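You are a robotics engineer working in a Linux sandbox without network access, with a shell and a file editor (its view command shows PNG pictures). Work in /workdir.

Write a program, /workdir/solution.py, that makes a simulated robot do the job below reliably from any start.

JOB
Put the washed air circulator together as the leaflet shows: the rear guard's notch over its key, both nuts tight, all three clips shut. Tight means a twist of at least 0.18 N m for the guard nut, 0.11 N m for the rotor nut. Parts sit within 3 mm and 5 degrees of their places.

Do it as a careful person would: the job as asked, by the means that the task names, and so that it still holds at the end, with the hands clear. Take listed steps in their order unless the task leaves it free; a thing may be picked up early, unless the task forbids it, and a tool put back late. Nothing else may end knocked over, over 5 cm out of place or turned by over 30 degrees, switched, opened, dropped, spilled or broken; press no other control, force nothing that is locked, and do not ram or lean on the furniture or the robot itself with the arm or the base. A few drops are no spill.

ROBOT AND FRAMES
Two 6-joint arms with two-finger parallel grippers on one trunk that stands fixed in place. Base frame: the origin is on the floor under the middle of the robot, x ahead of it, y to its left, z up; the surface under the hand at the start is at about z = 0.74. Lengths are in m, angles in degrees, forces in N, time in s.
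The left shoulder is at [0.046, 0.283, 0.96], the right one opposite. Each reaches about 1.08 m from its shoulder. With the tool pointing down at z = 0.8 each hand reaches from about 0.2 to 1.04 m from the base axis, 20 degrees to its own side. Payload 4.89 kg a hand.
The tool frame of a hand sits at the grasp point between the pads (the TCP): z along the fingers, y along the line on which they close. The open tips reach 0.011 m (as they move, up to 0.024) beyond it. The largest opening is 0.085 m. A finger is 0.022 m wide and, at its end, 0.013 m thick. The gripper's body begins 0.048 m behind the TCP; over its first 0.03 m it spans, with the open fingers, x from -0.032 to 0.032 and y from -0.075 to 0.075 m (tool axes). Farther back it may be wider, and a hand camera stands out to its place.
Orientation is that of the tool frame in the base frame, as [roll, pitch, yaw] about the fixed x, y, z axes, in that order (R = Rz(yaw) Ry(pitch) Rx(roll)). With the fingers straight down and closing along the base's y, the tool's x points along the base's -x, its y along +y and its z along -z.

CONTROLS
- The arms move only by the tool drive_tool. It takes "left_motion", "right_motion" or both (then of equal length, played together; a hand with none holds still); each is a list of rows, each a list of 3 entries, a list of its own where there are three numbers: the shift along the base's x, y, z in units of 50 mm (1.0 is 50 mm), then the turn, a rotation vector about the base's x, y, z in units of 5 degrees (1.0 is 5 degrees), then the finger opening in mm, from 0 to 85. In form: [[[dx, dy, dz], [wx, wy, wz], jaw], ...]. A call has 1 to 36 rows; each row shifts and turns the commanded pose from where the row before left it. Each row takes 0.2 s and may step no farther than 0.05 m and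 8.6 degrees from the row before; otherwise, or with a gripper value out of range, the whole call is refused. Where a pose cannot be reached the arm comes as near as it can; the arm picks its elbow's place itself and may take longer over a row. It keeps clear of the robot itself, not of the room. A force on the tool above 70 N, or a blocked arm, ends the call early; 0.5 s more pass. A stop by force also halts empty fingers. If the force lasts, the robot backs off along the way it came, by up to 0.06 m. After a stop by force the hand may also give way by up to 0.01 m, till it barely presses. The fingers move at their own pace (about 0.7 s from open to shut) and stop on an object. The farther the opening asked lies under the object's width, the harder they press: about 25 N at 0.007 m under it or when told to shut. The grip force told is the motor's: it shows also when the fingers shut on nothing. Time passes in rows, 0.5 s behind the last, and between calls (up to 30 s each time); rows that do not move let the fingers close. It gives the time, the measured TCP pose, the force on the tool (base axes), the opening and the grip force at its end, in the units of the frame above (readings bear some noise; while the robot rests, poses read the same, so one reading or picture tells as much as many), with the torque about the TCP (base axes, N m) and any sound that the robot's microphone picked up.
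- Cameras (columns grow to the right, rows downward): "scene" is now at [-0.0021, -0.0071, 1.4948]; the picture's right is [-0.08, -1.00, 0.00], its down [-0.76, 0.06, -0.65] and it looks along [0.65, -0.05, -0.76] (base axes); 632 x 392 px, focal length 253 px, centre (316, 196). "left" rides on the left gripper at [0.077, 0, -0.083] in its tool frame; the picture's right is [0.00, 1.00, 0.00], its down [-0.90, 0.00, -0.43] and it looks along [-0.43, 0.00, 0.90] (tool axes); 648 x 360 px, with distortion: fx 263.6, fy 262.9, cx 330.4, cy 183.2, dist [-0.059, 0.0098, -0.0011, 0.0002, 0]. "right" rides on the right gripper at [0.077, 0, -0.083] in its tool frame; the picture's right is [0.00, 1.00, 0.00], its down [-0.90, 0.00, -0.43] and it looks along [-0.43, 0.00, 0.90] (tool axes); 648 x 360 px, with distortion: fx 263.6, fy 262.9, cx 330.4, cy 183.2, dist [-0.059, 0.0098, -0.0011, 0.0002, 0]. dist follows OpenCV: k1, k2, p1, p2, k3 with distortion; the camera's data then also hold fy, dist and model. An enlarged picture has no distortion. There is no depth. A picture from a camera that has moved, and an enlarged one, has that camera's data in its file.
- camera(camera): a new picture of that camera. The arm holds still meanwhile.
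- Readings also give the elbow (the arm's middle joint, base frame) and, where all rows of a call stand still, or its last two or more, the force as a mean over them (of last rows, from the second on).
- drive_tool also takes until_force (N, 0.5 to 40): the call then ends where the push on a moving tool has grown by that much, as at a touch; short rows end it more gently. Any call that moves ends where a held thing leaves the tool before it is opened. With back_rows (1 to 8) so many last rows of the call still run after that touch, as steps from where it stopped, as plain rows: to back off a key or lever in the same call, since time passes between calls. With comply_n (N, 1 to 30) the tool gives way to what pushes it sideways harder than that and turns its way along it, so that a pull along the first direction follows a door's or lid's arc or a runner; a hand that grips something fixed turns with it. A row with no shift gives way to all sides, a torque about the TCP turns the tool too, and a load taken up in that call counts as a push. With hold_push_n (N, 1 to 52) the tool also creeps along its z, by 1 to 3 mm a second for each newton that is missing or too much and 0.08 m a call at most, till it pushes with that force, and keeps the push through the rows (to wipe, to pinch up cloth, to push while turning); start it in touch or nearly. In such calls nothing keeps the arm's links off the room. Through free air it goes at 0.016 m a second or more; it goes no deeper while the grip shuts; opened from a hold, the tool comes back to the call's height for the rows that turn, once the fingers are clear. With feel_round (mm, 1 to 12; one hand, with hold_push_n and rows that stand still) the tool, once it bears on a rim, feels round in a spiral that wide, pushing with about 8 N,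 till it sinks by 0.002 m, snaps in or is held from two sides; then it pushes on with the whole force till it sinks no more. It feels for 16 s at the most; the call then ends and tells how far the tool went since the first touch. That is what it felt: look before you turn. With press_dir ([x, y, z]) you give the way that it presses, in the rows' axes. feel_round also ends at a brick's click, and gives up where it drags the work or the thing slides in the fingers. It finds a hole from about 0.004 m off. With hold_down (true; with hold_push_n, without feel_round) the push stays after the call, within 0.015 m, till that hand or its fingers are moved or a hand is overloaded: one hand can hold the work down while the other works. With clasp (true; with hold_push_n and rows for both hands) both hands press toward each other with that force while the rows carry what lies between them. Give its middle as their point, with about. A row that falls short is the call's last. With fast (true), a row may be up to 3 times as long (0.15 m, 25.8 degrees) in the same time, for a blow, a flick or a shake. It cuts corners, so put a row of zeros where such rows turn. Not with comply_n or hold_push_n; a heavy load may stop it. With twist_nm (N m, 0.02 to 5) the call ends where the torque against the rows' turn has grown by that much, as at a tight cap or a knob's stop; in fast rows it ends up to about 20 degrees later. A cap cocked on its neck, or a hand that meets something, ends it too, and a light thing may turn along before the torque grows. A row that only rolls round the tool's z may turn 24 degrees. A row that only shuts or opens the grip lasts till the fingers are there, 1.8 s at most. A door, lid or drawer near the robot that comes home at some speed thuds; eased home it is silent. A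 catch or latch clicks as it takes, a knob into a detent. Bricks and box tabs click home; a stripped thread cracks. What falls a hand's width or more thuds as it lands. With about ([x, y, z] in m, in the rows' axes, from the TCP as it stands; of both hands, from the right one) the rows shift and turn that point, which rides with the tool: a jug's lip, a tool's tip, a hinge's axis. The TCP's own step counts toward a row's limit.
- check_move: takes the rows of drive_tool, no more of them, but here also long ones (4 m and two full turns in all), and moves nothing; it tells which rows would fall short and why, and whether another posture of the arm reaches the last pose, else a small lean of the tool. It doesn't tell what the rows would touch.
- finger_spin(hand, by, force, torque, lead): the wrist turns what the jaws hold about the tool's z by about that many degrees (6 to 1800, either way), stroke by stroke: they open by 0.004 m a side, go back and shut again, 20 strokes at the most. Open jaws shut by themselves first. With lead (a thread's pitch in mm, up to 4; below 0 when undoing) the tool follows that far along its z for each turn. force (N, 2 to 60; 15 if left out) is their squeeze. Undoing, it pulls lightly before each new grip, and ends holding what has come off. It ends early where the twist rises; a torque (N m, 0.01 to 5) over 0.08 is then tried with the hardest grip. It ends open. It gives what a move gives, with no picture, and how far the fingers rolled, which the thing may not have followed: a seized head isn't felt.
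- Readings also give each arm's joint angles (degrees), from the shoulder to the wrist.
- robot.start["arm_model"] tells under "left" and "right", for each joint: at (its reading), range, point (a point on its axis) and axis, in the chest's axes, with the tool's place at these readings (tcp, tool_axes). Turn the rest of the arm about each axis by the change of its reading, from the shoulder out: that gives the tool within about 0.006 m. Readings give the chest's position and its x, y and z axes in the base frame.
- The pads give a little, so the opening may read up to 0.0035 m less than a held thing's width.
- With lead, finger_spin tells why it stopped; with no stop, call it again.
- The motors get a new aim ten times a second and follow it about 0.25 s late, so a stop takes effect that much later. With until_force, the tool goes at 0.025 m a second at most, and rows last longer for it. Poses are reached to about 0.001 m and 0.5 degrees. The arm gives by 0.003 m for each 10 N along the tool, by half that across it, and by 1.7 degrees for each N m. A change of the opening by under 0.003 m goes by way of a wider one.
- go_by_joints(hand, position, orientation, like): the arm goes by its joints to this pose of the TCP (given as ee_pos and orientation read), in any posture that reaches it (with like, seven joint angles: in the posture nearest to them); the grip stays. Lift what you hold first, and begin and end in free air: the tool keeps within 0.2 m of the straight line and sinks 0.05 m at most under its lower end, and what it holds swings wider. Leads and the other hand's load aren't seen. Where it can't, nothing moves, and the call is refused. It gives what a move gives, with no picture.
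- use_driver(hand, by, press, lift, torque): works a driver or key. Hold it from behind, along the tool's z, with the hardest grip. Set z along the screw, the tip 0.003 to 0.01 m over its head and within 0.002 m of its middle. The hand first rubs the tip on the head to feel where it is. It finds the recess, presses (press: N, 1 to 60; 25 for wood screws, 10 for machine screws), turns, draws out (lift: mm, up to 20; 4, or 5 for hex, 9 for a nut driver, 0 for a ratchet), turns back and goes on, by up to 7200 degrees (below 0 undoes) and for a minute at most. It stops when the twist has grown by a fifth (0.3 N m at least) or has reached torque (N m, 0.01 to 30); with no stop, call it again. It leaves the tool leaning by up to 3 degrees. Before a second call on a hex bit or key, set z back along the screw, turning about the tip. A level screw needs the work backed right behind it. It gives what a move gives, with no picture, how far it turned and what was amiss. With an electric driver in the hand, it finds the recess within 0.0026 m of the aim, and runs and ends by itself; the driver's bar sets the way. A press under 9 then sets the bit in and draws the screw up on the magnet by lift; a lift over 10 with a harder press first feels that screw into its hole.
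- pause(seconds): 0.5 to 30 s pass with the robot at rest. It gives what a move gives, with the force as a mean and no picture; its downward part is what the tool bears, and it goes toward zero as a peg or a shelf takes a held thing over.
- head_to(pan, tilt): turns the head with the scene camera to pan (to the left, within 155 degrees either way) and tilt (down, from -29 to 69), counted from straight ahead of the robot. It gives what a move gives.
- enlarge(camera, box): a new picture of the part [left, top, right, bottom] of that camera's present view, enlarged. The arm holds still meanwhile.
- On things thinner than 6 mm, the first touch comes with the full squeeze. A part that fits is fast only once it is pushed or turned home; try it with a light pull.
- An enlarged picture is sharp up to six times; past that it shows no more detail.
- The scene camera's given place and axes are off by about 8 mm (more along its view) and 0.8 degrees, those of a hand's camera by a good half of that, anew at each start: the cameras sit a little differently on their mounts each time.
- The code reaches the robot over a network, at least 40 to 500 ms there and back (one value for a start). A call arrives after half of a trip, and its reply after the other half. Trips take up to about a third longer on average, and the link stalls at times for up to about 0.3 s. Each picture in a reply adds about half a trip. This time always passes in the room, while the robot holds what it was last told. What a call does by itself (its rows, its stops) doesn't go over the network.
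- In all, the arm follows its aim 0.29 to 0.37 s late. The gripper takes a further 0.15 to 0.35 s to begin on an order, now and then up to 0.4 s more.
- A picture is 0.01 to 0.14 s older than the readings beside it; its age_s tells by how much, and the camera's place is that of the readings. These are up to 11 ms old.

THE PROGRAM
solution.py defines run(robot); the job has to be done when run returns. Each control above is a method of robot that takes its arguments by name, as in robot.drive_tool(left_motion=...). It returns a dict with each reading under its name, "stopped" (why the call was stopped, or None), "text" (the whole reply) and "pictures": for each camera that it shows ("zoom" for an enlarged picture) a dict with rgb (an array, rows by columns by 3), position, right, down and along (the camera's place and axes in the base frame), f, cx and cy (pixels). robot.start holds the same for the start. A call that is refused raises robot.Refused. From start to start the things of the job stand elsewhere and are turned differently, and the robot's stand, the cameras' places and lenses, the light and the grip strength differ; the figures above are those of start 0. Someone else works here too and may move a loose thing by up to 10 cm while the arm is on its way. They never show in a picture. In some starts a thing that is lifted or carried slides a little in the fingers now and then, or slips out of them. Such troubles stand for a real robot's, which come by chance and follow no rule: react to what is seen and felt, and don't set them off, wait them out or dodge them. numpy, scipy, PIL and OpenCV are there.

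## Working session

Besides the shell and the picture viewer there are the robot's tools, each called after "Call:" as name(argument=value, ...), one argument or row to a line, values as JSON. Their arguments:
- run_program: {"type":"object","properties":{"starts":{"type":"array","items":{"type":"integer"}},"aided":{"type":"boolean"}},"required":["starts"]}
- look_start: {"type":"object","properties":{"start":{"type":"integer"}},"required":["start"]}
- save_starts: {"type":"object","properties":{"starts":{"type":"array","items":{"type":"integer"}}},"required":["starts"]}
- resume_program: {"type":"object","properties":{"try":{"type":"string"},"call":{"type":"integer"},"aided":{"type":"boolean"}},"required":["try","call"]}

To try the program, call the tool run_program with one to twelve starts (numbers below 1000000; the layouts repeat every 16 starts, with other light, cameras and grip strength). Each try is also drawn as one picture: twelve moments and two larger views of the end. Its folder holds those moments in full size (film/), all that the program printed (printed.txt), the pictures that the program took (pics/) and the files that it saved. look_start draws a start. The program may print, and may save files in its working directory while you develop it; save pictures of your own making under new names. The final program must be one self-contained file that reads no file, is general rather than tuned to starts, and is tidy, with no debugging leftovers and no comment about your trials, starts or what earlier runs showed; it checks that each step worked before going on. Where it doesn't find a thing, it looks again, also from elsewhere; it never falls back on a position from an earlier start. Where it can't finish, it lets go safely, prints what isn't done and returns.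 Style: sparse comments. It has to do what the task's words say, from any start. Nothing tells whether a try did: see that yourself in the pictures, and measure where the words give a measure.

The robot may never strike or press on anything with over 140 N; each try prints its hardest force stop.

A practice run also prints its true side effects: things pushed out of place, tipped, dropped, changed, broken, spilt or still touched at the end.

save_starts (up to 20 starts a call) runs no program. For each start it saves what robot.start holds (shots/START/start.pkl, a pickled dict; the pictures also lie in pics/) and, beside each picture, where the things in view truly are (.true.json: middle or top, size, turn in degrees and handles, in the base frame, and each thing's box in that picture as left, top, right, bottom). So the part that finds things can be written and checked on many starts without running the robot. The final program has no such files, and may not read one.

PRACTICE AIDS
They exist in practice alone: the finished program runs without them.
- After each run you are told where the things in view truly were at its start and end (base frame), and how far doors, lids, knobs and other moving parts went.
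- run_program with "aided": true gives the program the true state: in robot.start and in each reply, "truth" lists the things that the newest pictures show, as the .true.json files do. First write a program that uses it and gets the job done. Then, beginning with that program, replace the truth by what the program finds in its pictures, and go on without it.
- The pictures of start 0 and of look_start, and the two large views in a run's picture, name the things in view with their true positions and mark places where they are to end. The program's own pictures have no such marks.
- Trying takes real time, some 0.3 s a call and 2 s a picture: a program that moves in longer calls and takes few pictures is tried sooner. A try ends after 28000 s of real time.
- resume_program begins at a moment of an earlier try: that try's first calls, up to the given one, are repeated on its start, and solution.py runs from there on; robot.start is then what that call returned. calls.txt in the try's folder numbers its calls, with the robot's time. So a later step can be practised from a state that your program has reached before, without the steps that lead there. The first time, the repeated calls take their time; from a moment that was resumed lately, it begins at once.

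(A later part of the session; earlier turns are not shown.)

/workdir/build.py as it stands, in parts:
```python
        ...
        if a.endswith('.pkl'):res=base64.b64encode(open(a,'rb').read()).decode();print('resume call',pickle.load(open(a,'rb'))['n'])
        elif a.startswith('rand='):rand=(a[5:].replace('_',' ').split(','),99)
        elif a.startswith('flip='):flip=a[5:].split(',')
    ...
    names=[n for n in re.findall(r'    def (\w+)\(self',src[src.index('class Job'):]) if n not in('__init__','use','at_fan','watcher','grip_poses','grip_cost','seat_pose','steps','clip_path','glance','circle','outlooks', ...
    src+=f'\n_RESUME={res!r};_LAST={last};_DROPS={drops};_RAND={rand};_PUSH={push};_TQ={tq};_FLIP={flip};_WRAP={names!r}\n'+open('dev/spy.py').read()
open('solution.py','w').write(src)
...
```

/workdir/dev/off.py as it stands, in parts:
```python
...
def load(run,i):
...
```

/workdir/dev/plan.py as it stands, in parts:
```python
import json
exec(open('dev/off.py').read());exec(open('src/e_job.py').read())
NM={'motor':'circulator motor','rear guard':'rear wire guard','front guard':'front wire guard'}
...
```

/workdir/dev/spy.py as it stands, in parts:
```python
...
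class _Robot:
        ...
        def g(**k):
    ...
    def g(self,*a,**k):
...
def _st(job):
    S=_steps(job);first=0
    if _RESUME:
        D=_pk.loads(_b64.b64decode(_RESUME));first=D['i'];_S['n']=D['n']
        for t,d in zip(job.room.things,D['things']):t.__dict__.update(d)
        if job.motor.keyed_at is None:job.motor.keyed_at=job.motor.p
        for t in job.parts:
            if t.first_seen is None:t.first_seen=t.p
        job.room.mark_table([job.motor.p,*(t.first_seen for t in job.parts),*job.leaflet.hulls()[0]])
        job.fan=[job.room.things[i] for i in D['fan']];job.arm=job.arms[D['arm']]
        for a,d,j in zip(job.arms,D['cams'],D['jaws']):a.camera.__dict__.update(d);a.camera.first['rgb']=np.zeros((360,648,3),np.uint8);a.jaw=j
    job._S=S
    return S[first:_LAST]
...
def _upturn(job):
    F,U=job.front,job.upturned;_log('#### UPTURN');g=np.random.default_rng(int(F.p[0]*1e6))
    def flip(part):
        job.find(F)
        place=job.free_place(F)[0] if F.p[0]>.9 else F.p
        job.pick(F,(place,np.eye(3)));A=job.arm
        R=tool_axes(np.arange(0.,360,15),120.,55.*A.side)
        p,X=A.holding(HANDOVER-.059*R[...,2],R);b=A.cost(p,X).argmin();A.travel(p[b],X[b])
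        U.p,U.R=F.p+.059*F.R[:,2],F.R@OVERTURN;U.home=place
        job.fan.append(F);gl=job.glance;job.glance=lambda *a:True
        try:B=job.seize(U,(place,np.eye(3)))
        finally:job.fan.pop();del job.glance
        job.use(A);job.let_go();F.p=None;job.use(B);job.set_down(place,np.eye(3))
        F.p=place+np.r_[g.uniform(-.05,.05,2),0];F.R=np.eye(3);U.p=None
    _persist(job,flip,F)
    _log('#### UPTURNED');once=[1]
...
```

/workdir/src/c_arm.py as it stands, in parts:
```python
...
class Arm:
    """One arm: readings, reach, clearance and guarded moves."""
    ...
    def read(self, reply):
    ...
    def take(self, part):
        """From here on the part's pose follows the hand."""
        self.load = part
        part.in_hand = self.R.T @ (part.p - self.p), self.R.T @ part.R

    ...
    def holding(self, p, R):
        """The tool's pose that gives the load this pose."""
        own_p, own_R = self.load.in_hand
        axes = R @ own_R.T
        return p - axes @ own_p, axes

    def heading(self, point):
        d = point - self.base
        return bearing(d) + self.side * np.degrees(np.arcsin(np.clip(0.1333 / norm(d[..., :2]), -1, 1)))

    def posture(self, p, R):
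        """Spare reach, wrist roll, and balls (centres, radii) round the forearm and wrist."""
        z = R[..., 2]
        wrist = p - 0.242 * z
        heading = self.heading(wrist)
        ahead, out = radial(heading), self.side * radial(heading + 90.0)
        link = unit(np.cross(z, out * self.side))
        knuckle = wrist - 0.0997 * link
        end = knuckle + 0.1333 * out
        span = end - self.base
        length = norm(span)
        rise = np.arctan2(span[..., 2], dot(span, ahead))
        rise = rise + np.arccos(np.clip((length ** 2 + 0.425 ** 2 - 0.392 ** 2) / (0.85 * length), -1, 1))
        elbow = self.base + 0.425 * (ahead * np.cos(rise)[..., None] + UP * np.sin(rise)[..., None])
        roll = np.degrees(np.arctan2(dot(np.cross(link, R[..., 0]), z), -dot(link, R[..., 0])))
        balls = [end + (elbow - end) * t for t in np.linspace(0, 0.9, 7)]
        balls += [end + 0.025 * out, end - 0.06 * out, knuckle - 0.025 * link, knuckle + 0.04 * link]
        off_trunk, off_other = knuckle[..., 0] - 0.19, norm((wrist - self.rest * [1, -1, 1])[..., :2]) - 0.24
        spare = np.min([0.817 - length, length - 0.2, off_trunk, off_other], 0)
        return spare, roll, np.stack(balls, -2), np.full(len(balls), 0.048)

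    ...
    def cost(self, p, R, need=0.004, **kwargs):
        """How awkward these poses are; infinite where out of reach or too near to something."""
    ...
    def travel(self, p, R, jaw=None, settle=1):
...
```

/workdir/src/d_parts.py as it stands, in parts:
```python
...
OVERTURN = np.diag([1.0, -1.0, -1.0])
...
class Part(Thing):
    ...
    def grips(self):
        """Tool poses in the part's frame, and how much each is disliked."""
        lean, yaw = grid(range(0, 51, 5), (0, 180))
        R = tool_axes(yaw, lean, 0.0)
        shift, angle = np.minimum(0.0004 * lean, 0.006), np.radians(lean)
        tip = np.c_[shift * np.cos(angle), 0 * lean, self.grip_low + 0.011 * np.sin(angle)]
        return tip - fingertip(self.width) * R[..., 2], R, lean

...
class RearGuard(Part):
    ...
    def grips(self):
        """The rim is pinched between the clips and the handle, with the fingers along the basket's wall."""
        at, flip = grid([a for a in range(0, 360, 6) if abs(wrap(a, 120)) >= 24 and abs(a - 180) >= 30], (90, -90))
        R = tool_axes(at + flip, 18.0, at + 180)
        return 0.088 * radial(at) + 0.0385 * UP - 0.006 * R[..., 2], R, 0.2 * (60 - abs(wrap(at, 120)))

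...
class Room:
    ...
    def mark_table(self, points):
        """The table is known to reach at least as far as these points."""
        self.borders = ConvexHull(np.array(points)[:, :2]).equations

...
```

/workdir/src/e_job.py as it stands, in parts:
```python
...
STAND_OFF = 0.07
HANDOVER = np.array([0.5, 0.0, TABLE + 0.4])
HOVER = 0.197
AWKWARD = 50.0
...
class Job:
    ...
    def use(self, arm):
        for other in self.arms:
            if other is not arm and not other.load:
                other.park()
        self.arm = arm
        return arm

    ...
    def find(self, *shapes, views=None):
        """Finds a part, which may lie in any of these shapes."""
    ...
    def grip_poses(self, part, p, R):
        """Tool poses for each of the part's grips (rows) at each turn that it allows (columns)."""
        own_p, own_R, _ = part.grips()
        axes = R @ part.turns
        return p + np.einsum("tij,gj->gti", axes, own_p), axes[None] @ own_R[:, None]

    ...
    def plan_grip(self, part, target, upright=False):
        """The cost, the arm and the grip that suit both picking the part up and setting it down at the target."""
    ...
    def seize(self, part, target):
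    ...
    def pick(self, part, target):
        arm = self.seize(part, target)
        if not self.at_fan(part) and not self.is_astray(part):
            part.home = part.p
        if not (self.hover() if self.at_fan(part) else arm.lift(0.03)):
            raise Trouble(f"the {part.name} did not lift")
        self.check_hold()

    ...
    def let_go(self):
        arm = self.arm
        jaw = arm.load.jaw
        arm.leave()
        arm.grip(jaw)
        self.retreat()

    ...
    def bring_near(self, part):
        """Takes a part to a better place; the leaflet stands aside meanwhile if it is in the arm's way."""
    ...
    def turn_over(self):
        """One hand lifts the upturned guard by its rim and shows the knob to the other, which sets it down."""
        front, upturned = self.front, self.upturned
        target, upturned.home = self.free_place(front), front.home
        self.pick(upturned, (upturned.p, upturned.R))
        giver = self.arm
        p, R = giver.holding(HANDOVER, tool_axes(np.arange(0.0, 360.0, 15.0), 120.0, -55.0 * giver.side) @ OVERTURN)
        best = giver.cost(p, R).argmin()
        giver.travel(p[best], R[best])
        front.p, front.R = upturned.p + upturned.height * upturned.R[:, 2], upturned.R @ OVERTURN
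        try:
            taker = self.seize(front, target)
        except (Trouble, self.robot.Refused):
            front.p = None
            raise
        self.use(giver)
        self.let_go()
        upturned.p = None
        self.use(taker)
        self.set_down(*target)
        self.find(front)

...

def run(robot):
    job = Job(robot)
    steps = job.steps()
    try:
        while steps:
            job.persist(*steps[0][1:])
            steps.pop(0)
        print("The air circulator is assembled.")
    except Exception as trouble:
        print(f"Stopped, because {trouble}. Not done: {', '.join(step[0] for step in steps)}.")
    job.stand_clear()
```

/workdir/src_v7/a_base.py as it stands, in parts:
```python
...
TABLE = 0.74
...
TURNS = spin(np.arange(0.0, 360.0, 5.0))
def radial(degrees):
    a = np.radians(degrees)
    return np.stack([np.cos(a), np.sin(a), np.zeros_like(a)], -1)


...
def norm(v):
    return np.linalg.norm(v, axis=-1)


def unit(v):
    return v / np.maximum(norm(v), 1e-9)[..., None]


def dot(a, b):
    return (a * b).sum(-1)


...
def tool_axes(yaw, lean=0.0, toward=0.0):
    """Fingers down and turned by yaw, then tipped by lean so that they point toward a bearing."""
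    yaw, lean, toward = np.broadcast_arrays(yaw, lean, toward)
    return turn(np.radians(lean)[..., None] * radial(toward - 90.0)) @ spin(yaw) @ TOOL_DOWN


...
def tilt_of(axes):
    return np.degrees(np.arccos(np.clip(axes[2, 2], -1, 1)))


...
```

```bash
cd /workdir; python3 - <<'E'
def sub(f,a,b,n=1):
    s=open(f).read();assert s.count(a)==n,(f,a,s.count(a));open(f,'w').write(s.replace(a,b))
sub('src/c_arm.py','''        spare = np.min([0.817 - length, length - 0.2, off_trunk, off_other], 0)''','''        off_wrist_lock = 0.5 * (0.94 - abs(dot(z, out)))
        spare = np.min([0.817 - length, length - 0.2, off_trunk, off_other, off_wrist_lock], 0)''')
sub('src/e_job.py','120.0, -55.0 * giver.side','120.0, -45.0 * giver.side')
sub('dev/spy.py','120.,55.*A.side','120.,45.*A.side')
E
cat > dev/u4.py <<'E'
exec(open('/workdir/dev/off.py').read())
for run,pl in (('060_start176',(.753,.067)),('060_start181',(.747,.002)),('060_start176',(.6,-.05)),('060_start185',(.75,-.1)),('060_start185',(.75,.4)),('060_start191',(.9,-.1)),('060_start191',(.7,.35))):
    job=load(run,11);U,F=job.upturned,job.front
    for a in job.arms:
        a.p,a.R=a.rest.copy(),tool_axes(0.);a.aim=a.p,a.R
    def follow(a,points,axes,settle=0,**o):
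        a.p,a.R=points[-1],axes[-1];a.aim=a.p,a.R
        z=axes[...,2];out=radial(a.heading(points-.242*z)+90)
        if len(points)>12 or tilt_of(-axes[0])>30 and len(points)>6:print('  ',a.name,len(points),'to',a.p*1e3,'lean',round(tilt_of(-a.R)),'max roll',abs(a.posture(points,axes)[1]).max().round(),'sing',np.degrees(np.arccos(abs(dot(z,out)))).min().round(),'minz',(a.posture(points,axes)[2][...,2].min()*1e3).round())
        if a.load:p,R=a.load.in_hand;a.load.p,a.load.R=a.p+a.R@p,a.R@R
        return True
    def grip(a,j):a.jaw=j;a.gap=j/1000 if j else (U.width if F.p is None else F.width)
    Arm.follow=follow;Arm.grip=grip;Job.glance=lambda *a:True;Job.check_hold=lambda s:None;Job.find=lambda *a:None
    home=F.p;job.room.mark_table([(.3,-.6,0),(.3,.6,0),(1.2,.6,0),(1.2,-.6,0)])
    Job.free_place=lambda s,p:(np.array([.52,.1,.74]),np.eye(3))
    F.p=None;U.p=np.array([*pl,.74]);t=time.time()
    try:job.turn_over()
    except Trouble as e:print('T',e)
    print(run,job.motor.p,time.time()-t)
E
python3 dev/u4.py; python3 build.py spy flip=upturn,early 2
```

```text
   right 20 to [691.8 128.2 876.7] lean 0 max roll 20.0 sing 90.0 minz 1119.0
   right 26 to [ 398.    20.3 1106.7] lean 120 max roll 13.0 sing 75.0 minz 878.0
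   left 12 to [ 506.2    6.2 1145.1] lean 60 max roll 3.0 sing 43.0 minz 1307.0
   right 37 to [ 420.  -420.1 1180. ] lean 0 max roll 30.0 sing 34.0 minz 858.0
   left 20 to [520.  100.  839.2] lean 0 max roll 16.0 sing 45.0 minz 1081.0
T no table was felt under the front guard
060_start176 [ 0.7 -0.2  0.7] 2.5002613067626953
   right 38 to [802.6 -64.3 876.7] lean 0 max roll 24.0 sing 90.0 minz 1119.0
   right 30 to [ 501.7 -109.2 1138.3] lean 120 max roll 35.0 sing 47.0 minz 917.0
   left 12 to [ 506.2    6.2 1145.1] lean 60 max roll 3.0 sing 43.0 minz 1307.0
   right 37 to [ 420.  -420.1 1180. ] lean 0 max roll 46.0 sing 23.0 minz 900.0
   left 17 to [520.  100.  839.2] lean 0 max roll 6.0 sing 45.0 minz 1081.0
T no table was felt under the front guard
060_start181 [ 0.8 -0.3  0.7] 2.6265645027160645
   right 17 to [556.8  24.9 876.7] lean 0 max roll 20.0 sing 90.0 minz 1119.0
   right 26 to [ 398.    20.3 1106.7] lean 120 max roll 5.0 sing 76.0 minz 878.0
   left 12 to [ 506.2    6.2 1145.1] lean 60 max roll 3.0 sing 43.0 minz 1307.0
   right 37 to [ 420.  -420.1 1180. ] lean 0 max roll 30.0 sing 34.0 minz 858.0
   left 20 to [520.  100.  839.2] lean 0 max roll 9.0 sing 45.0 minz 1081.0
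T no table was felt under the front guard
060_start176 [ 0.7 -0.2  0.7] 2.417593479156494
   left 21 to [ 700.4 -170.9  876.7] lean 0 max roll 19.0 sing 90.0 minz 1119.0
   left 23 to [ 400.9  -22.8 1100.1] lean 120 max roll 5.0 sing 77.0 minz 872.0
   right 12 to [ 500.1  -13.5 1147.5] lean 61 max roll 5.0 sing 29.0 minz 1229.0
   left 46 to [ 420.   419.9 1180. ] lean 0 max roll 63.0 sing 30.0 minz 849.0
   right 17 to [512.1  94.5 841.1] lean 40 max roll 9.0 sing 32.0 minz 946.0
   right 12 to [512.1  94.5 806.1] lean 40 max roll 2.0 sing 88.0 minz 911.0
T no table was felt under the front guard
060_start185 [0.8 0.2 0.7] 5.730123519897461
   left 13 to [727.6 483.6 876.7] lean 0 max roll 20.0 sing 90.0 minz 1119.0
   left 38 to [ 510.3  107.8 1126. ] lean 120 max roll 28.0 sing 28.0 minz 905.0
   right 12 to [ 503.2  -11.  1148.1] lean 54 max roll 6.0 sing 36.0 minz 1289.0
   left 43 to [ 420.   419.9 1180. ] lean 0 max roll 45.0 sing 21.0 minz 861.0
   right 17 to [515.2  96.6 841.7] lean 30 max roll 7.0 sing 37.0 minz 989.0
T no table was felt under the front guard
060_start185 [0.8 0.2 0.7] 2.2362101078033447
   right 18 to [ 907.5 -186.2  876.7] lean 0 max roll 19.0 sing 90.0 minz 1119.0
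   right 35 to [ 506.2 -108.8 1132.3] lean 120 max roll 20.0 sing 40.0 minz 911.0
   left 12 to [ 506.2    6.2 1145.1] lean 60 max roll 3.0 sing 43.0 minz 1307.0
   right 36 to [ 420.  -420.1 1180. ] lean 0 max roll 44.0 sing 24.0 minz 895.0
   left 17 to [520.  100.  839.2] lean 0 max roll 6.0 sing 45.0 minz 1081.0
T no table was felt under the front guard
060_start191 [0.8 0.1 0.7] 2.5776407718658447
   left 32 to [ 510.3  107.8 1126. ] lean 120 max roll 25.0 sing 29.0 minz 905.0
   right 12 to [ 503.2  -11.  1148.1] lean 54 max roll 6.0 sing 36.0 minz 1289.0
   left 43 to [ 420.   419.9 1180. ] lean 0 max roll 45.0 sing 21.0 minz 861.0
   right 17 to [515.2  96.6 841.7] lean 30 max roll 7.0 sing 37.0 minz 989.0
T no table was felt under the front guard
060_start191 [0.8 0.1 0.7] 2.155393362045288
```

Call:
run_program(
  starts=[223,227,236,237],
  aided=true,
)

```text
start 223: the program ran to its end; ended at 584 s after 223 calls; force stops 0; side effects: none; picture: runs/069_start223/film.png
truly, at the start (base frame, m): circulator motor middle [0.807, 0.105, 0.824], turned 135.0 degrees; rear wire guard middle [0.777, 0.407, 0.761], turned 46.0 degrees; rotor middle [0.928, -0.152, 0.754], turned -174.0 degrees; front wire guard middle [0.725, -0.176, 0.769], turned 78.0 degrees; guard nut middle [0.96, 0.067, 0.748], turned 140.0 degrees; rotor nut middle [0.984, 0.147, 0.751], turned -40.0 degrees; left guard clip middle [0.68, 0.37, 0.777], turned to -0.0 degrees (shut 90.0, open 0.0); lower guard clip middle [0.861, 0.326, 0.777], turned to -0.0 degrees (shut 90.0, open 0.0)
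truly, at the end (base frame, m): circulator motor middle [0.807, 0.105, 0.824], turned 135.0 degrees; rear wire guard middle [0.777, 0.407, 0.761], turned 46.0 degrees; rotor middle [0.928, -0.152, 0.754], turned -174.0 degrees; front wire guard middle [0.724, -0.176, 0.769], turned 78.0 degrees; guard nut middle [0.96, 0.067, 0.748], turned 140.0 degrees; rotor nut middle [0.984, 0.147, 0.751], turned -40.0 degrees
truly, parts that move: left guard clip turns from 90 (shut) to 0 (open) degrees: -0 at the start, -0 to -0 on the way, -0 at the end; lower guard clip turns from 90 (shut) to 0 (open) degrees: -0 at the start, -0 to -0 on the way, -0 at the end; right guard clip turns from 90 (shut) to 0 (open) degrees: -0 at the start, -0 to -0 on the way, -0 at the end
Looking again, because the left arm was stopped: it fell short.
Looking again, because the right arm was stopped: it fell short.
Looking again, because the right arm was stopped: it fell short.
Looking again, because the right arm was stopped: it fell short.
Looking again, because the right arm was stopped: it fell short.
Stopped, because the right arm was stopped: it fell short. Not done: guard nut within reach.

start 227: the program ran to its end; ended at 507 s after 209 calls; force stops 0; side effects: none; picture: runs/069_start227/film.png
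truly, at the start (base frame, m): circulator motor middle [0.687, 0.079, 0.824], turned 90.0 degrees; rear wire guard middle [0.757, 0.38, 0.761], turned 93.0 degrees; rotor middle [0.981, -0.214, 0.754], turned 169.0 degrees; front wire guard middle [0.711, -0.22, 0.769], turned -151.0 degrees; guard nut middle [0.998, 0.23, 0.748], turned -65.0 degrees; rotor nut middle [0.878, 0.025, 0.751], turned 46.0 degrees; left guard clip middle [0.718, 0.285, 0.777], turned to -0.0 degrees (shut 90.0, open 0.0)
truly, at the end (base frame, m): circulator motor middle [0.687, 0.079, 0.824], turned 90.0 degrees; rear wire guard middle [0.757, 0.38, 0.761], turned 93.0 degrees; rotor middle [0.981, -0.214, 0.754], turned 169.0 degrees; front wire guard middle [0.712, -0.22, 0.769], turned -151.0 degrees; guard nut middle [0.998, 0.23, 0.748], turned -65.0 degrees; rotor nut middle [0.878, 0.025, 0.751], turned 46.0 degrees
truly, parts that move: left guard clip turns from 90 (shut) to 0 (open) degrees: -0 at the start, -0 to -0 on the way, -0 at the end; lower guard clip turns from 90 (shut) to 0 (open) degrees: -0 at the start, -0 to -0 on the way, -0 at the end; right guard clip turns from 90 (shut) to 0 (open) degrees: -0 at the start, -0 to -0 on the way, -0 at the end
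Looking again, because the upturned front guard is out of reach.
Looking again, because the right arm was stopped: it fell short.
Looking again, because the right arm was stopped: it fell short.
Looking again, because the right arm was stopped: it fell short.
Looking again, because the right arm was stopped: it fell short.
Stopped, because the right arm was stopped: it fell short. Not done: guard nut within reach.

start 236: the program ran to its end; ended at 547 s after 227 calls; force stops 0; side effects: none; picture: runs/069_start236/film.png
truly, at the start (base frame, m): circulator motor middle [0.712, 0.175, 0.824], turned 172.0 degrees; rear wire guard middle [0.791, 0.532, 0.761], turned -164.0 degrees; rotor middle [0.95, -0.091, 0.754], turned -147.0 degrees; front wire guard middle [0.734, -0.035, 0.769], turned -86.0 degrees; guard nut middle [0.858, 0.265, 0.748], turned 80.0 degrees; rotor nut middle [0.774, 0.296, 0.751], turned -144.0 degrees; right guard clip middle [0.713, 0.463, 0.777], turned to -0.0 degrees (shut 90.0, open 0.0); left guard clip middle [0.892, 0.515, 0.777], turned to -0.0 degrees (shut 90.0, open 0.0); lower guard clip middle [0.758, 0.644, 0.777], turned to -0.0 degrees (shut 90.0, open 0.0)
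truly, at the end (base frame, m): circulator motor middle [0.712, 0.175, 0.824], turned 172.0 degrees; rear wire guard middle [0.791, 0.532, 0.761], turned -164.0 degrees; rotor middle [0.95, -0.091, 0.754], turned -147.0 degrees; front wire guard middle [0.73, -0.036, 0.769], turned -87.0 degrees; guard nut middle [0.858, 0.265, 0.748], turned 80.0 degrees; rotor nut middle [0.774, 0.296, 0.751], turned -144.0 degrees
truly, parts that move: right guard clip turns from 90 (shut) to 0 (open) degrees: -0 at the start, -0 to -0 on the way, -0 at the end; left guard clip turns from 90 (shut) to 0 (open) degrees: -0 at the start, -0 to -0 on the way, -0 at the end; lower guard clip turns from 90 (shut) to 0 (open) degrees: -0 at the start, -0 to -0 on the way, -0 at the end
Looking again, because the right arm was stopped: it fell short.
Looking again, because the left arm was stopped: it fell short.
Looking again, because the left arm was stopped: it fell short.
Looking again, because the left arm was stopped: it fell short.
Looking again, because the left arm was stopped: it fell short.
Stopped, because the left arm was stopped: it fell short. Not done: guard nut within reach.

start 237: the program ran to its end; ended at 555 s after 240 calls; force stops 0; side effects: none; picture: runs/069_start237/film.png
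truly, at the start (base frame, m): circulator motor middle [0.699, -0.208, 0.824], turned -157.0 degrees; rear wire guard middle [0.434, -0.172, 0.761], turned 10.0 degrees; rotor middle [0.968, -0.016, 0.754], turned -102.0 degrees; front wire guard middle [1.05, -0.245, 0.769], turned -25.0 degrees; guard nut middle [0.559, 0.014, 0.748], turned 97.0 degrees; rotor nut middle [0.676, -0.047, 0.751], turned 167.0 degrees; lower guard clip middle [0.454, -0.287, 0.777], turned to -0.0 degrees (shut 90.0, open 0.0); leaflet middle [0.824, 0.203, 0.873], turned -3.0 degrees; right guard clip middle [0.518, -0.112, 0.777], turned to -0.0 degrees (shut 90.0, open 0.0)
truly, at the end (base frame, m): circulator motor middle [0.699, -0.208, 0.824], turned -157.0 degrees; rear wire guard middle [0.434, -0.172, 0.761], turned 10.0 degrees; rotor middle [0.968, -0.016, 0.754], turned -102.0 degrees; front wire guard middle [1.051, -0.245, 0.769], turned -20.0 degrees; guard nut middle [0.559, 0.014, 0.748], turned 97.0 degrees; rotor nut middle [0.676, -0.047, 0.751], turned 167.0 degrees; lower guard clip middle [0.454, -0.287, 0.777], turned to -0.0 degrees (shut 90.0, open 0.0)
truly, parts that move: lower guard clip turns from 90 (shut) to 0 (open) degrees: -0 at the start, -0 to -0 on the way, -0 at the end; right guard clip turns from 90 (shut) to 0 (open) degrees: -0 at the start, -0 to -0 on the way, -0 at the end; left guard clip turns from 90 (shut) to 0 (open) degrees: -0 at the start, -0 to -0 on the way, -0 at the end
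Looking again, because the left arm was stopped: it fell short.
Looking again, because the right arm was stopped: it fell short.
Looking again, because the right arm was stopped: it fell short.
Looking again, because the right arm was stopped: it fell short.
Looking again, because the right arm was stopped: it fell short.
Stopped, because the right arm was stopped: it fell short. Not done: guard nut within reach.
```

```bash
cd /workdir; for s in 223 227 236 237; do echo "## $s"; sed -n '/#### UPTURN/,$p' runs/069_start$s/log.txt | grep -E "TROUBLE|grip [0-9]|plan (left|right)| >" | head -14 | cut -c1-520; done
```

```text
## 223
  54  134.0    -> plan right lean 0 cost 5
  60  151.7      grip 0 gap 42.9
  63  160.0    -> plan left lean 120 cost 12
  64  167.4 !! TROUBLE short ['left hand out of reach, approached as far as the arm can: row 29 (row 29: joint 4 at its end (1 is at the shoulder); short by 0.021 m and 2.0 degrees)']
  64  167.4 !! TROUBLE the left arm was stopped: it fell short
  70  191.8      > drive_tool {'until_force': 3} stopped in row 12 (right hand): the force on the tool changed by as much as was asked; the commanded pose now lies on the row's line, as far along as the tool got {} z 0.8095 gap 0.0429 F [-0.4, 0.8, 1.0]
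  99  250.8    -> plan left lean 25 cost 30
  99  250.8    -> plan left lean 15 cost 20
  99  250.8    -> plan right lean 120 cost 0
 102  268.7 !! TROUBLE short ["right hand out of reach, approached as far as the arm can: row 5 (row 5: the arm would meet the robot's body; short by 0.004 m and 2.0 degrees)"]
 102  268.7 !! TROUBLE the right arm was stopped: it fell short
 129  328.7    -> plan left lean 25 cost 30
 129  328.7    -> plan left lean 15 cost 20
 129  328.7    -> plan right lean 120 cost 0
## 227
  53  115.7    -> plan right lean 0 cost 0
  58  126.0      grip 0 gap 42.9
  61  134.2    -> plan left lean 120 cost inf
  61  134.2 !! TROUBLE the upturned front guard is out of reach
  66  152.3      > drive_tool {'until_force': 3} stopped in row 12 (right hand): the force on the tool changed by as much as was asked; the commanded pose now lies on the row's line, as far along as the tool got {} z 0.8086 gap 0.0429 F [-0.4, 0.8, 0.7]
  93  204.1    -> plan right lean 0 cost 0
  93  204.1    -> plan right lean 120 cost 0
  96  221.0 !! TROUBLE short ["right hand out of reach, approached as far as the arm can: row 5 (row 5: the arm would meet the robot's body; short by 0.003 m and 2.0 degrees)"]
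  96  221.0 !! TROUBLE the right arm was stopped: it fell short
 121  273.8    -> plan right lean 0 cost 0
 121  273.8    -> plan right lean 120 cost 0
 124  291.2 !! TROUBLE short ["right hand out of reach, approached as far as the arm can: row 5 (row 5: the arm would meet the robot's body; short by 0.004 m and 2.0 degrees)"]
 124  291.2 !! TROUBLE the right arm was stopped: it fell short
 149  343.8    -> plan right lean 0 cost 0
## 236
  54  124.9    -> plan left lean 0 cost 0
  59  135.1      grip 0 gap 42.6
  62  142.8    -> plan right lean 120 cost 5
  63  150.6 !! TROUBLE short ['right hand out of reach, approached as far as the arm can: row 29 (row 29: joint 4 at its end (1 is at the shoulder); short by 0.004 m and 2.0 degrees)']
  63  150.6 !! TROUBLE the right arm was stopped: it fell short
  69  174.5      > drive_tool {'until_force': 3} stopped in row 9 (left hand): the held thing left the tool; the commanded pose is now the measured one {} z 0.8229 gap 0.0 F [-1.1, 0.0, 0.3]
  98  224.0    -> plan left lean 10 cost 12
  98  224.0    -> plan left lean 120 cost 0
 101  245.1 !! TROUBLE short ["left hand out of reach, approached as far as the arm can: row 7 (row 7: the arm would meet the robot's body; short by 0.005 m and 3.0 degrees)"]
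 101  245.1 !! TROUBLE the left arm was stopped: it fell short
 129  298.7    -> plan left lean 5 cost 8
 129  298.7    -> plan left lean 120 cost 0
 132  320.0 !! TROUBLE short ["left hand out of reach, approached as far as the arm can: row 7 (row 7: the arm would meet the robot's body; short by 0.005 m and 3.0 degrees)"]
 132  320.0 !! TROUBLE the left arm was stopped: it fell short
## 237
  64  126.5    -> plan right lean 0 cost 0
  64  126.5    -> plan right lean 30 cost 31
  70  141.8      grip 0 gap 42.5
  74  154.1    -> plan left lean 120 cost 5
  75  161.7 !! TROUBLE short ['left hand out of reach, approached as far as the arm can: row 30 (row 30: joint 4 at its end (1 is at the shoulder); short by 0.01 m and 4.0 degrees)']
  75  161.7 !! TROUBLE the left arm was stopped: it fell short
  82  192.0      > drive_tool {'until_force': 3} stopped in row 12 (right hand): the force on the tool changed by as much as was asked; the commanded pose now lies on the row's line, as far along as the tool got {} z 0.8112 gap 0.0425 F [0.4, 0.8, 0.4]
 111  242.3    -> plan right lean 10 cost 12
 111  242.3    -> plan right lean 120 cost 0
 114  260.6 !! TROUBLE short ["right hand out of reach, approached as far as the arm can: row 8 (row 8: the arm would meet the robot's body; short by 0.01 m and 4.0 degrees)"]
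 114  260.6 !! TROUBLE the right arm was stopped: it fell short
 142  315.4    -> plan right lean 10 cost 12
 142  315.4    -> plan right lean 120 cost 0
 145  333.3 !! TROUBLE short ["right hand out of reach, approached as far as the arm can: row 8 (row 8: the arm would meet the robot's body; short by 0.01 m and 5.0 degrees)"]
```

View /workdir/runs/069_start236/film.png

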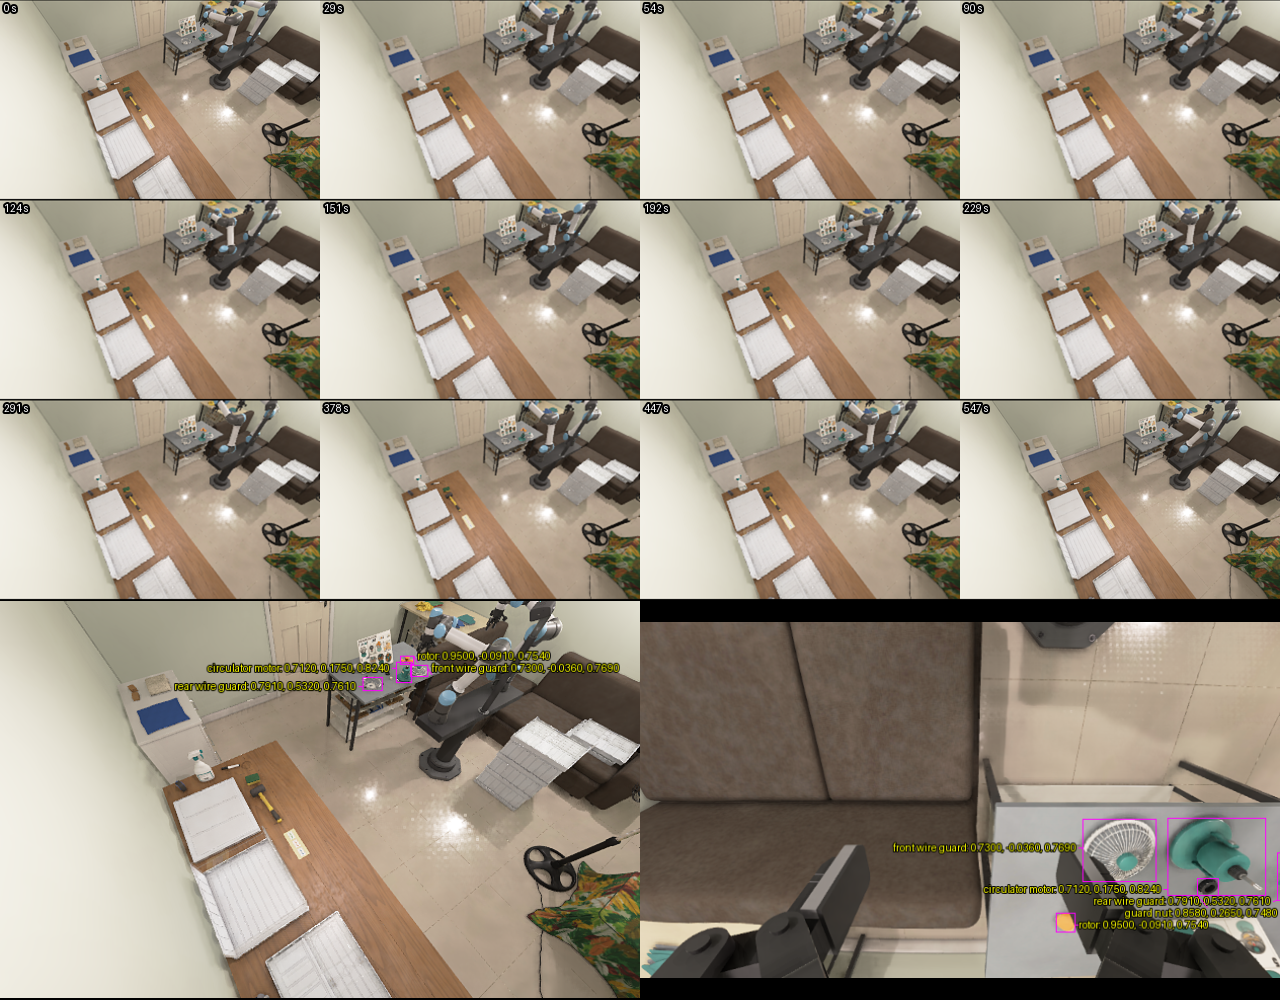

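```bash
cd /workdir; python3 - <<'E'
def sub(f,a,b,n=1):
    s=open(f).read();assert s.count(a)==n,(f,a,s.count(a));open(f,'w').write(s.replace(a,b))
sub('src/c_arm.py','''        off_wrist_lock = 0.5 * (0.94 - abs(dot(z, out)))
        spare = np.min([0.817 - length, length - 0.2, off_trunk, off_other, off_wrist_lock], 0)''','''        bend = np.arctan2(link[..., 2], dot(link, ahead)) - np.arcsin(unit(end - elbow)[..., 2])
        off_wrist_stop, off_wrist_lock = 0.2 * (3.1 - bend), 0.5 * (0.94 - abs(dot(z, out)))
        spare = np.min([0.817 - length, length - 0.2, off_trunk, off_other, off_wrist_stop, off_wrist_lock], 0)''')
E
cat > dev/u3.py <<'E'
exec(open('/workdir/dev/off.py').read())
job=load('060_start176',11);U=job.upturned;job.front.p=None
U.p=np.array([.753,.067,.74])
c,arm,i=job.plan_grip(U,(U.p,U.R))
p,R=(x[i] for x in job.grip_poses(U,U.p,U.R));arm.p,arm.R,arm.gap=p,R,.01;arm.take(U);g=arm;t=[a for a in job.arms if a is not g][0]
res=[]
for x,y,z,lean,way in itertools.product((.55,.6,.65,.7),(0,.05,.1,.15),(.36,.4,.44,.48),(90,100,110),(35,45,55)):
    H=np.array([x,-y*g.side,TABLE+z]);A=tool_axes(np.arange(0,360.,15),float(lean),-way*g.side*1.)@OVERTURN
    q,B=g.holding(H,A);sg=np.minimum(g.posture(q,B)[0],g.posture(q-.08*B[...,2],B)[0])
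    st=np.minimum(*[t.posture(H-b*A[...,2],A)[0] for b in (.01,.1)])
    res.append((min(np.percentile(sg,30),st.max()),x,y,z,lean,way,np.percentile(sg,30).round(3),st.max().round(3),g.posture(q-.08*B[...,2],B)[2][:,-4:,0].min().round(2),g.posture(q,B)[2][:,-4:,2].min().round(2)))
for L in (90,100,110):
  for r in sorted((r for r in res if r[4]==L),reverse=True)[:9]:print(np.round(r[0],3),*r[1:])
E
python3 dev/u3.py; sed -n '/#### UPTURN/,$p' runs/069_start227/log.txt | head -30 | cut -c1-200
```

```text
0.072 0.55 0.15 0.44 90 55 0.083 0.072 0.26 0.97
0.07 0.55 0.15 0.4 90 55 0.07 0.088 0.26 0.93
0.07 0.55 0.1 0.44 90 55 0.077 0.07 0.26 0.97
0.066 0.55 0.1 0.4 90 55 0.066 0.07 0.26 0.93
0.058 0.55 0.15 0.36 90 55 0.058 0.095 0.26 0.89
0.054 0.6 0.15 0.36 90 55 0.073 0.054 0.31 0.89
0.054 0.55 0.15 0.48 90 55 0.096 0.054 0.26 1.01
0.053 0.6 0.1 0.36 90 55 0.061 0.053 0.31 0.89
0.053 0.55 0.1 0.48 90 55 0.08 0.053 0.26 1.01
0.048 0.55 0.15 0.48 100 55 0.057 0.048 0.27 0.96
0.044 0.55 0.1 0.48 100 55 0.044 0.049 0.27 0.96
0.034 0.55 0.15 0.44 100 55 0.034 0.069 0.27 0.92
0.031 0.55 0.05 0.48 100 55 0.031 0.046 0.27 0.96
0.03 0.6 0.15 0.4 100 55 0.03 0.043 0.32 0.88
0.026 0.55 0.15 0.44 100 45 0.038 0.026 0.22 0.92
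0.025 0.6 0.1 0.44 100 55 0.035 0.025 0.32 0.92
0.025 0.6 0.15 0.44 100 55 0.048 0.025 0.32 0.92
0.024 0.55 0.1 0.44 100 45 0.024 0.024 0.23 0.92
0.005 0.55 0.15 0.48 110 45 0.009 0.005 0.24 0.92
0.004 0.6 0.15 0.48 110 55 0.015 0.004 0.34 0.92
0.003 0.55 0.15 0.48 110 55 0.003 0.045 0.29 0.92
-0.0 0.6 0.1 0.48 110 55 -0.0 0.005 0.34 0.92
-0.001 0.6 0.15 0.44 110 55 -0.001 0.026 0.34 0.88
-0.001 0.65 0.15 0.4 110 55 -0.001 0.003 0.39 0.84
-0.007 0.55 0.1 0.48 110 45 -0.007 0.003 0.24 0.92
-0.008 0.55 0.15 0.44 110 45 -0.008 0.027 0.24 0.88
-0.01 0.55 0.15 0.44 110 35 -0.002 -0.01 0.21 0.88
  51  114.3 #### UPTURN
  51  114.3 find front guard
  53  115.7    gauge front guard  ok [100  84] p [ 709.1 -219.9   -0. ] moved [-0.1 -0.2 -0. ] tilt 0.0 | err [-1.9  0.1  0.5] truetilt 0 0.2s
  53  115.7 seize front guard
  53  115.7 plan_grip front guard False
  53  115.7    -> plan right lean 0 cost 0
  55  119.1    gauge front guard  ok [100  91] p [ 709.3 -219.9   -0. ] moved [ 0.2  0.  -0. ] tilt 0.0 | err [-1.7  0.1  0.5] truetilt 0 0.2s
  58  126.0      grip 0 gap 42.9
  60  127.8    gauge front guard HELD ok [94 90] p [ 709.8 -220.5   29.9] moved [ 0.1 -0.4 -0. ] tilt 0.1 | err [-1.3 -0.5  0.4] truetilt 0 0.5s
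  61  134.2 seize upturned front guard
  61  134.2 plan_grip upturned front guard False
  61  134.2    -> plan left lean 120 cost inf
  61  134.2 !! TROUBLE the upturned front guard is out of reach
  61  134.2 recover front guard
  61  134.2 empty_hands
  61  134.2 put_back
  62  136.0 set_down
  65  148.5    gauge front guard HELD ok [91 90] p [ 709.8 -220.    29.3] moved [-0.1 -0.1  0.2] tilt 0.2 | err [-1.2 -0.2 -0.2] truetilt 0 0.5s
  66  152.3      > drive_tool {'until_force': 3} stopped in row 12 (right hand): the force on the tool changed by as much as was asked; the commanded pose now lies on the row's line, as far along as t
  68  155.6 find_fan
  70  160.4    gauge motor  ok [94 84 80] p [685.8  79.    0. ] moved [-0.1  0.   0. ] tilt 0.0 | err [-1.2 -0.   0.5] truetilt 0 dyaw -0.8 0.1s
  70  160.4 calibrate right
  78  180.3    -> fix [-1.5  0.1 -6.7 -5.   2.8 -6.4] | err [-1.1  0.1  0.5] truetilt 0 dyaw -1.0
  78  180.3    -> find_fan True
  78  180.3 find front guard upturned front guard
  80  184.2    gauge front guard  ok [100  94] p [ 710.7 -220.6   -0. ] moved [ 1.3 -0.7 -0. ] tilt 0.0 | err [-1.3 -0.6  0.5] truetilt 0 0.1s
  80  184.2 turn_over
  80  184.2 free_place front guard
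  80  184.2 survey
  93  204.1 plan_grip front guard
```

```bash
cd /workdir; cat > dev/u3.py <<'E'
exec(open('/workdir/dev/off.py').read())
job=load('060_start176',11);U=job.upturned;F=job.front;job.front.p=None
U.p=np.array([.753,.067,.74])
c,arm,i=job.plan_grip(U,(U.p,U.R))
p,R=(x[i] for x in job.grip_poses(U,U.p,U.R));arm.p,arm.R,arm.gap=p,R,.01;arm.take(U);g=arm;t=[a for a in job.arms if a is not g][0]
res=[];rolls=np.arange(0,360.,15)
for x,y,z,lean,way in itertools.product((.55,.6,.65),(0,.05,.1,.15),(.32,.36,.4,.44),(80,90,100),(45,55,65)):
    H=np.array([x,-y*g.side,TABLE+z]);A=tool_axes(rolls,float(lean),-way*g.side*1.)@OVERTURN
    q,B=g.holding(H,A);sg=np.minimum(g.posture(q,B)[0],g.posture(q-.08*B[...,2],B)[0]);sg[abs(g.posture(q,B)[1])>120]=-1;b=sg.argmax()
    tp,tR=job.grip_poses(F,H+.059*A[0,:,2],A[0]@OVERTURN);st=np.minimum(*[t.posture(tp-k*tR[...,2],tR)[0] for k in (0,.08)]);dl=F.grips()[2]
    balls=g.posture(q-.08*B[...,2],B)[2][b,-4:]
    res.append((min(sg.max(),st[dl<=20].max()),x,y,z,lean,way,'g',sg.max().round(3),'roll',rolls[b],(sg>.03).sum(),'t',st[dl==0].max().round(3),st[dl<=20].max().round(3),'x',balls[:,0].min().round(2),'z',balls[:,2].min().round(2)))
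for L in (80,90,100):
  for r in sorted((r for r in res if r[4]==L and r[-3]>=.33),reverse=True)[:8]:print(np.round(r[0],3),*r[1:])
E
python3 dev/u3.py
```

```text
0.119 0.55 0.15 0.36 80 55 g 0.158 roll 75.0 16 t 0.099 0.119 x 0.34 z 1.12
0.119 0.55 0.15 0.32 80 55 g 0.158 roll 75.0 16 t 0.099 0.119 x 0.34 z 1.08
0.118 0.55 0.15 0.4 80 55 g 0.158 roll 75.0 16 t 0.095 0.118 x 0.34 z 1.16
0.112 0.55 0.15 0.44 80 55 g 0.158 roll 75.0 16 t 0.082 0.112 x 0.34 z 1.2
0.098 0.6 0.15 0.32 80 65 g 0.13 roll 195.0 16 t 0.057 0.098 x 0.33 z 1.01
0.096 0.6 0.15 0.36 80 65 g 0.13 roll 195.0 16 t 0.057 0.096 x 0.33 z 1.05
0.094 0.6 0.15 0.32 80 55 g 0.182 roll 90.0 16 t 0.065 0.094 x 0.38 z 1.09
0.093 0.6 0.15 0.36 80 55 g 0.182 roll 90.0 16 t 0.056 0.093 x 0.38 z 1.13
0.113 0.55 0.15 0.32 90 55 g 0.113 roll 90.0 10 t 0.095 0.12 x 0.34 z 1.02
0.113 0.55 0.15 0.36 90 55 g 0.138 roll 90.0 16 t 0.095 0.113 x 0.34 z 1.06
0.11 0.55 0.15 0.36 90 65 g 0.116 roll 150.0 16 t 0.055 0.11 x 0.34 z 1.04
0.107 0.55 0.1 0.32 90 55 g 0.107 roll 90.0 9 t 0.07 0.109 x 0.34 z 1.02
0.104 0.55 0.15 0.4 90 55 g 0.159 roll 75.0 16 t 0.093 0.104 x 0.36 z 1.09
0.103 0.55 0.15 0.32 90 65 g 0.103 roll 135.0 12 t 0.055 0.117 x 0.35 z 1.01
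0.098 0.55 0.15 0.44 90 55 g 0.163 roll 75.0 16 t 0.077 0.098 x 0.36 z 1.13
0.098 0.6 0.15 0.32 90 55 g 0.121 roll 90.0 16 t 0.072 0.098 x 0.39 z 1.02
0.104 0.55 0.15 0.44 100 55 g 0.106 roll 105.0 10 t 0.075 0.104 x 0.33 z 1.08
0.094 0.55 0.15 0.44 100 65 g 0.094 roll 135.0 10 t 0.06 0.106 x 0.36 z 1.07
0.093 0.55 0.1 0.44 100 55 g 0.099 roll 105.0 9 t 0.074 0.093 x 0.33 z 1.08
0.088 0.6 0.15 0.44 100 65 g 0.093 roll 150.0 16 t 0.057 0.088 x 0.4 z 1.06
0.088 0.6 0.15 0.4 100 55 g 0.088 roll 105.0 9 t 0.049 0.094 x 0.38 z 1.04
0.083 0.6 0.15 0.44 100 55 g 0.11 roll 105.0 16 t 0.031 0.083 x 0.38 z 1.08
0.083 0.6 0.15 0.4 100 45 g 0.092 roll 90.0 10 t 0.006 0.083 x 0.33 z 1.04
0.082 0.55 0.15 0.4 100 55 g 0.082 roll 105.0 8 t 0.094 0.116 x 0.33 z 1.04
```

```bash
cd /workdir; python3 - <<'E'
def sub(f,a,b,n=1):
    s=open(f).read();assert s.count(a)==n,(f,a,s.count(a));open(f,'w').write(s.replace(a,b))
J='src/e_job.py'
sub(J,'HANDOVER = np.array([0.5, 0.0, TABLE + 0.4])\n','')
s=open(J).read()
a=s.index('        p, R = giver.holding(HANDOVER');b=s.index('        giver.travel(p[best]')
s=s[:a]+'''        shown = tool_axes(np.arange(0.0, 360.0, 15.0), 90.0, -55.0 * giver.side) @ OVERTURN
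        p, R = giver.holding(np.array([0.56, -0.13 * giver.side, TABLE + 0.4]), shown)
        best = (giver.cost(p, R) - 100 * p[:, 2]).argmin()
'''+s[b:]
open(J,'w').write(s)
s=open('dev/spy.py').read()
a=s.index('    def flip(part):');b=s.index('        job.use(A);job.let_go()')
s=s[:a]+'''    def flip(part):
        job.find(F)
        if F.p[0]>.9:job.bring_near(F)
        place=F.p
        job.pick(F,(place,np.eye(3)));A=job.arm
        R=tool_axes(np.arange(0.,360,15),90.,55.*A.side)
        p,X=A.holding([.56,.13*A.side,TABLE+.4]-.059*R[...,2],R);b=A.cost(p,X).argmin();A.travel(p[b],X[b])
        Y=F.R@OVERTURN@TURNS;U.p,U.R=F.p+.059*F.R[:,2],Y[Y[:,2,1].argmax()];U.home=place
        job.fan.append(F);job.glance=lambda *a:True;U.turns=TURNS[[0,1,2,70,71]]
        try:B=job.seize(U,(U.p,U.R))
        except Trouble:U.p=None;raise KeyError('harness')
        finally:job.fan.pop();del job.glance,U.turns
'''+s[b:]
s=s.replace('''def run(robot):
    r=_Robot(robot)
''','''def run(robot):
    global _RESUME
    r=_Robot(robot)
    if isinstance(_RESUME,list):
        _RESUME=min(_RESUME,key=lambda x:sum(norm(np.subtract(c['first']['position'],robot.start['pictures'][n]['position'])) for n,c in zip(('left','right'),_pk.loads(_b64.b64decode(x))['cams'])))
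''')
s=s.replace("_S['n']=D['n']\n","_S['n']=0 if 'early' in _FLIP else D['n']\n")
open('dev/spy.py','w').write(s)
sub('build.py',"        elif a.startswith('rand=')","        elif a.startswith('all='):res=[base64.b64encode(open(f,'rb').read()).decode() for f in glob.glob(f'runs/{a[4:]}_*/state1.pkl')]\n        elif a.startswith('rand=')")
E
python3 dev/u4.py; python3 build.py spy flip=upturn,early 2 all=069
```

```text
   right 20 to [691.8 128.2 876.7] lean 0 max roll 20.0 sing 90.0 minz 1119.0
   right 33 to [ 515.6   79.7 1226.2] lean 90 max roll 85.0 sing 61.0 minz 1092.0
   left 18 to [ 596.   200.5 1163.5] lean 72 max roll 20.0 sing 41.0 minz 1291.0
   left 12 to [ 566.6  140.8 1141.8] lean 72 max roll 3.0 sing 36.0 minz 1268.0
   right 20 to [ 420.  -420.1 1180. ] lean 0 max roll 81.0 sing 43.0 minz 1114.0
   left 21 to [518.1 100.3 841.6] lean 20 max roll 16.0 sing 37.0 minz 1027.0
T no table was felt under the front guard
060_start176 [ 0.7 -0.2  0.7] 1.9466302394866943
   right 38 to [802.6 -64.3 876.7] lean 0 max roll 24.0 sing 90.0 minz 1119.0
   right 36 to [ 540.1   62.5 1223.6] lean 90 max roll 75.0 sing 54.0 minz 1083.0
   left 18 to [ 596.   200.5 1163.5] lean 72 max roll 20.0 sing 41.0 minz 1291.0
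   left 12 to [ 566.6  140.8 1141.8] lean 72 max roll 3.0 sing 36.0 minz 1268.0
   right 36 to [ 420.  -420.1 1180. ] lean 0 max roll 74.0 sing 41.0 minz 1106.0
   left 22 to [518.2 100.7 841.6] lean 20 max roll 10.0 sing 37.0 minz 1026.0
T no table was felt under the front guard
060_start181 [ 0.8 -0.3  0.7] 1.8571157455444336
   right 17 to [556.8  24.9 876.7] lean 0 max roll 20.0 sing 90.0 minz 1119.0
   right 28 to [ 515.6   79.7 1226.2] lean 90 max roll 85.0 sing 61.0 minz 1068.0
   left 18 to [ 596.   200.5 1163.5] lean 72 max roll 20.0 sing 41.0 minz 1291.0
   left 12 to [ 566.6  140.8 1141.8] lean 72 max roll 3.0 sing 36.0 minz 1268.0
   right 20 to [ 420.  -420.1 1180. ] lean 0 max roll 81.0 sing 43.0 minz 1114.0
   left 22 to [518.2 100.7 841.6] lean 20 max roll 10.0 sing 37.0 minz 1026.0
T no table was felt under the front guard
060_start176 [ 0.7 -0.2  0.7] 2.0416033267974854
   left 21 to [ 700.4 -170.9  876.7] lean 0 max roll 19.0 sing 90.0 minz 1119.0
   left 25 to [ 509.4  -84.  1225.2] lean 90 max roll 80.0 sing 62.0 minz 1084.0
   right 17 to [ 590. -202. 1169.] lean 69 max roll 20.0 sing 39.0 minz 1306.0
   right 12 to [ 565.7 -141.6 1143.4] lean 69 max roll 2.0 sing 35.0 minz 1278.0
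   left 19 to [ 420.   419.9 1180. ] lean 0 max roll 77.0 sing 44.0 minz 1114.0
   right 23 to [516.8  97.7 841.7] lean 25 max roll 15.0 sing 35.0 minz 1008.0
T no table was felt under the front guard
060_start185 [0.8 0.2 0.7] 1.609236240386963
   left 13 to [727.6 483.6 876.7] lean 0 max roll 20.0 sing 90.0 minz 1119.0
   left 45 to [ 534.   -66.7 1225.2] lean 90 max roll 80.0 sing 44.0 minz 1092.0
   right 17 to [ 590. -202. 1169.] lean 69 max roll 20.0 sing 39.0 minz 1306.0
   right 12 to [ 565.7 -141.6 1143.4] lean 69 max roll 2.0 sing 35.0 minz 1278.0
   left 37 to [ 420.   419.9 1180. ] lean 0 max roll 79.0 sing 42.0 minz 1107.0
   right 23 to [516.8  97.7 841.7] lean 25 max roll 15.0 sing 35.0 minz 1008.0
T no table was felt under the front guard
060_start185 [0.8 0.2 0.7] 1.6315395832061768
   right 18 to [ 907.5 -186.2  876.7] lean 0 max roll 19.0 sing 90.0 minz 1119.0
   right 42 to [ 527.9   71.  1226.2] lean 90 max roll 85.0 sing 51.0 minz 1067.0
   left 18 to [ 596.   200.5 1163.5] lean 72 max roll 20.0 sing 41.0 minz 1291.0
   left 12 to [ 566.6  140.8 1141.8] lean 72 max roll 3.0 sing 36.0 minz 1268.0
   right 38 to [ 420.  -420.1 1180. ] lean 0 max roll 84.0 sing 42.0 minz 1108.0
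   left 22 to [518.2 100.7 841.6] lean 20 max roll 10.0 sing 37.0 minz 1026.0
T no table was felt under the front guard
060_start191 [0.8 0.1 0.7] 2.1605491638183594
   left 39 to [ 534.   -66.7 1225.2] lean 90 max roll 80.0 sing 46.0 minz 1084.0
   right 17 to [ 590. -202. 1169.] lean 69 max roll 20.0 sing 39.0 minz 1306.0
   right 12 to [ 565.7 -141.6 1143.4] lean 69 max roll 2.0 sing 35.0 minz 1278.0
   left 37 to [ 420.   419.9 1180. ] lean 0 max roll 79.0 sing 42.0 minz 1107.0
   right 23 to [516.8  97.7 841.7] lean 25 max roll 15.0 sing 35.0 minz 1008.0
T no table was felt under the front guard
060_start191 [0.8 0.1 0.7] 1.5870716571807861
```

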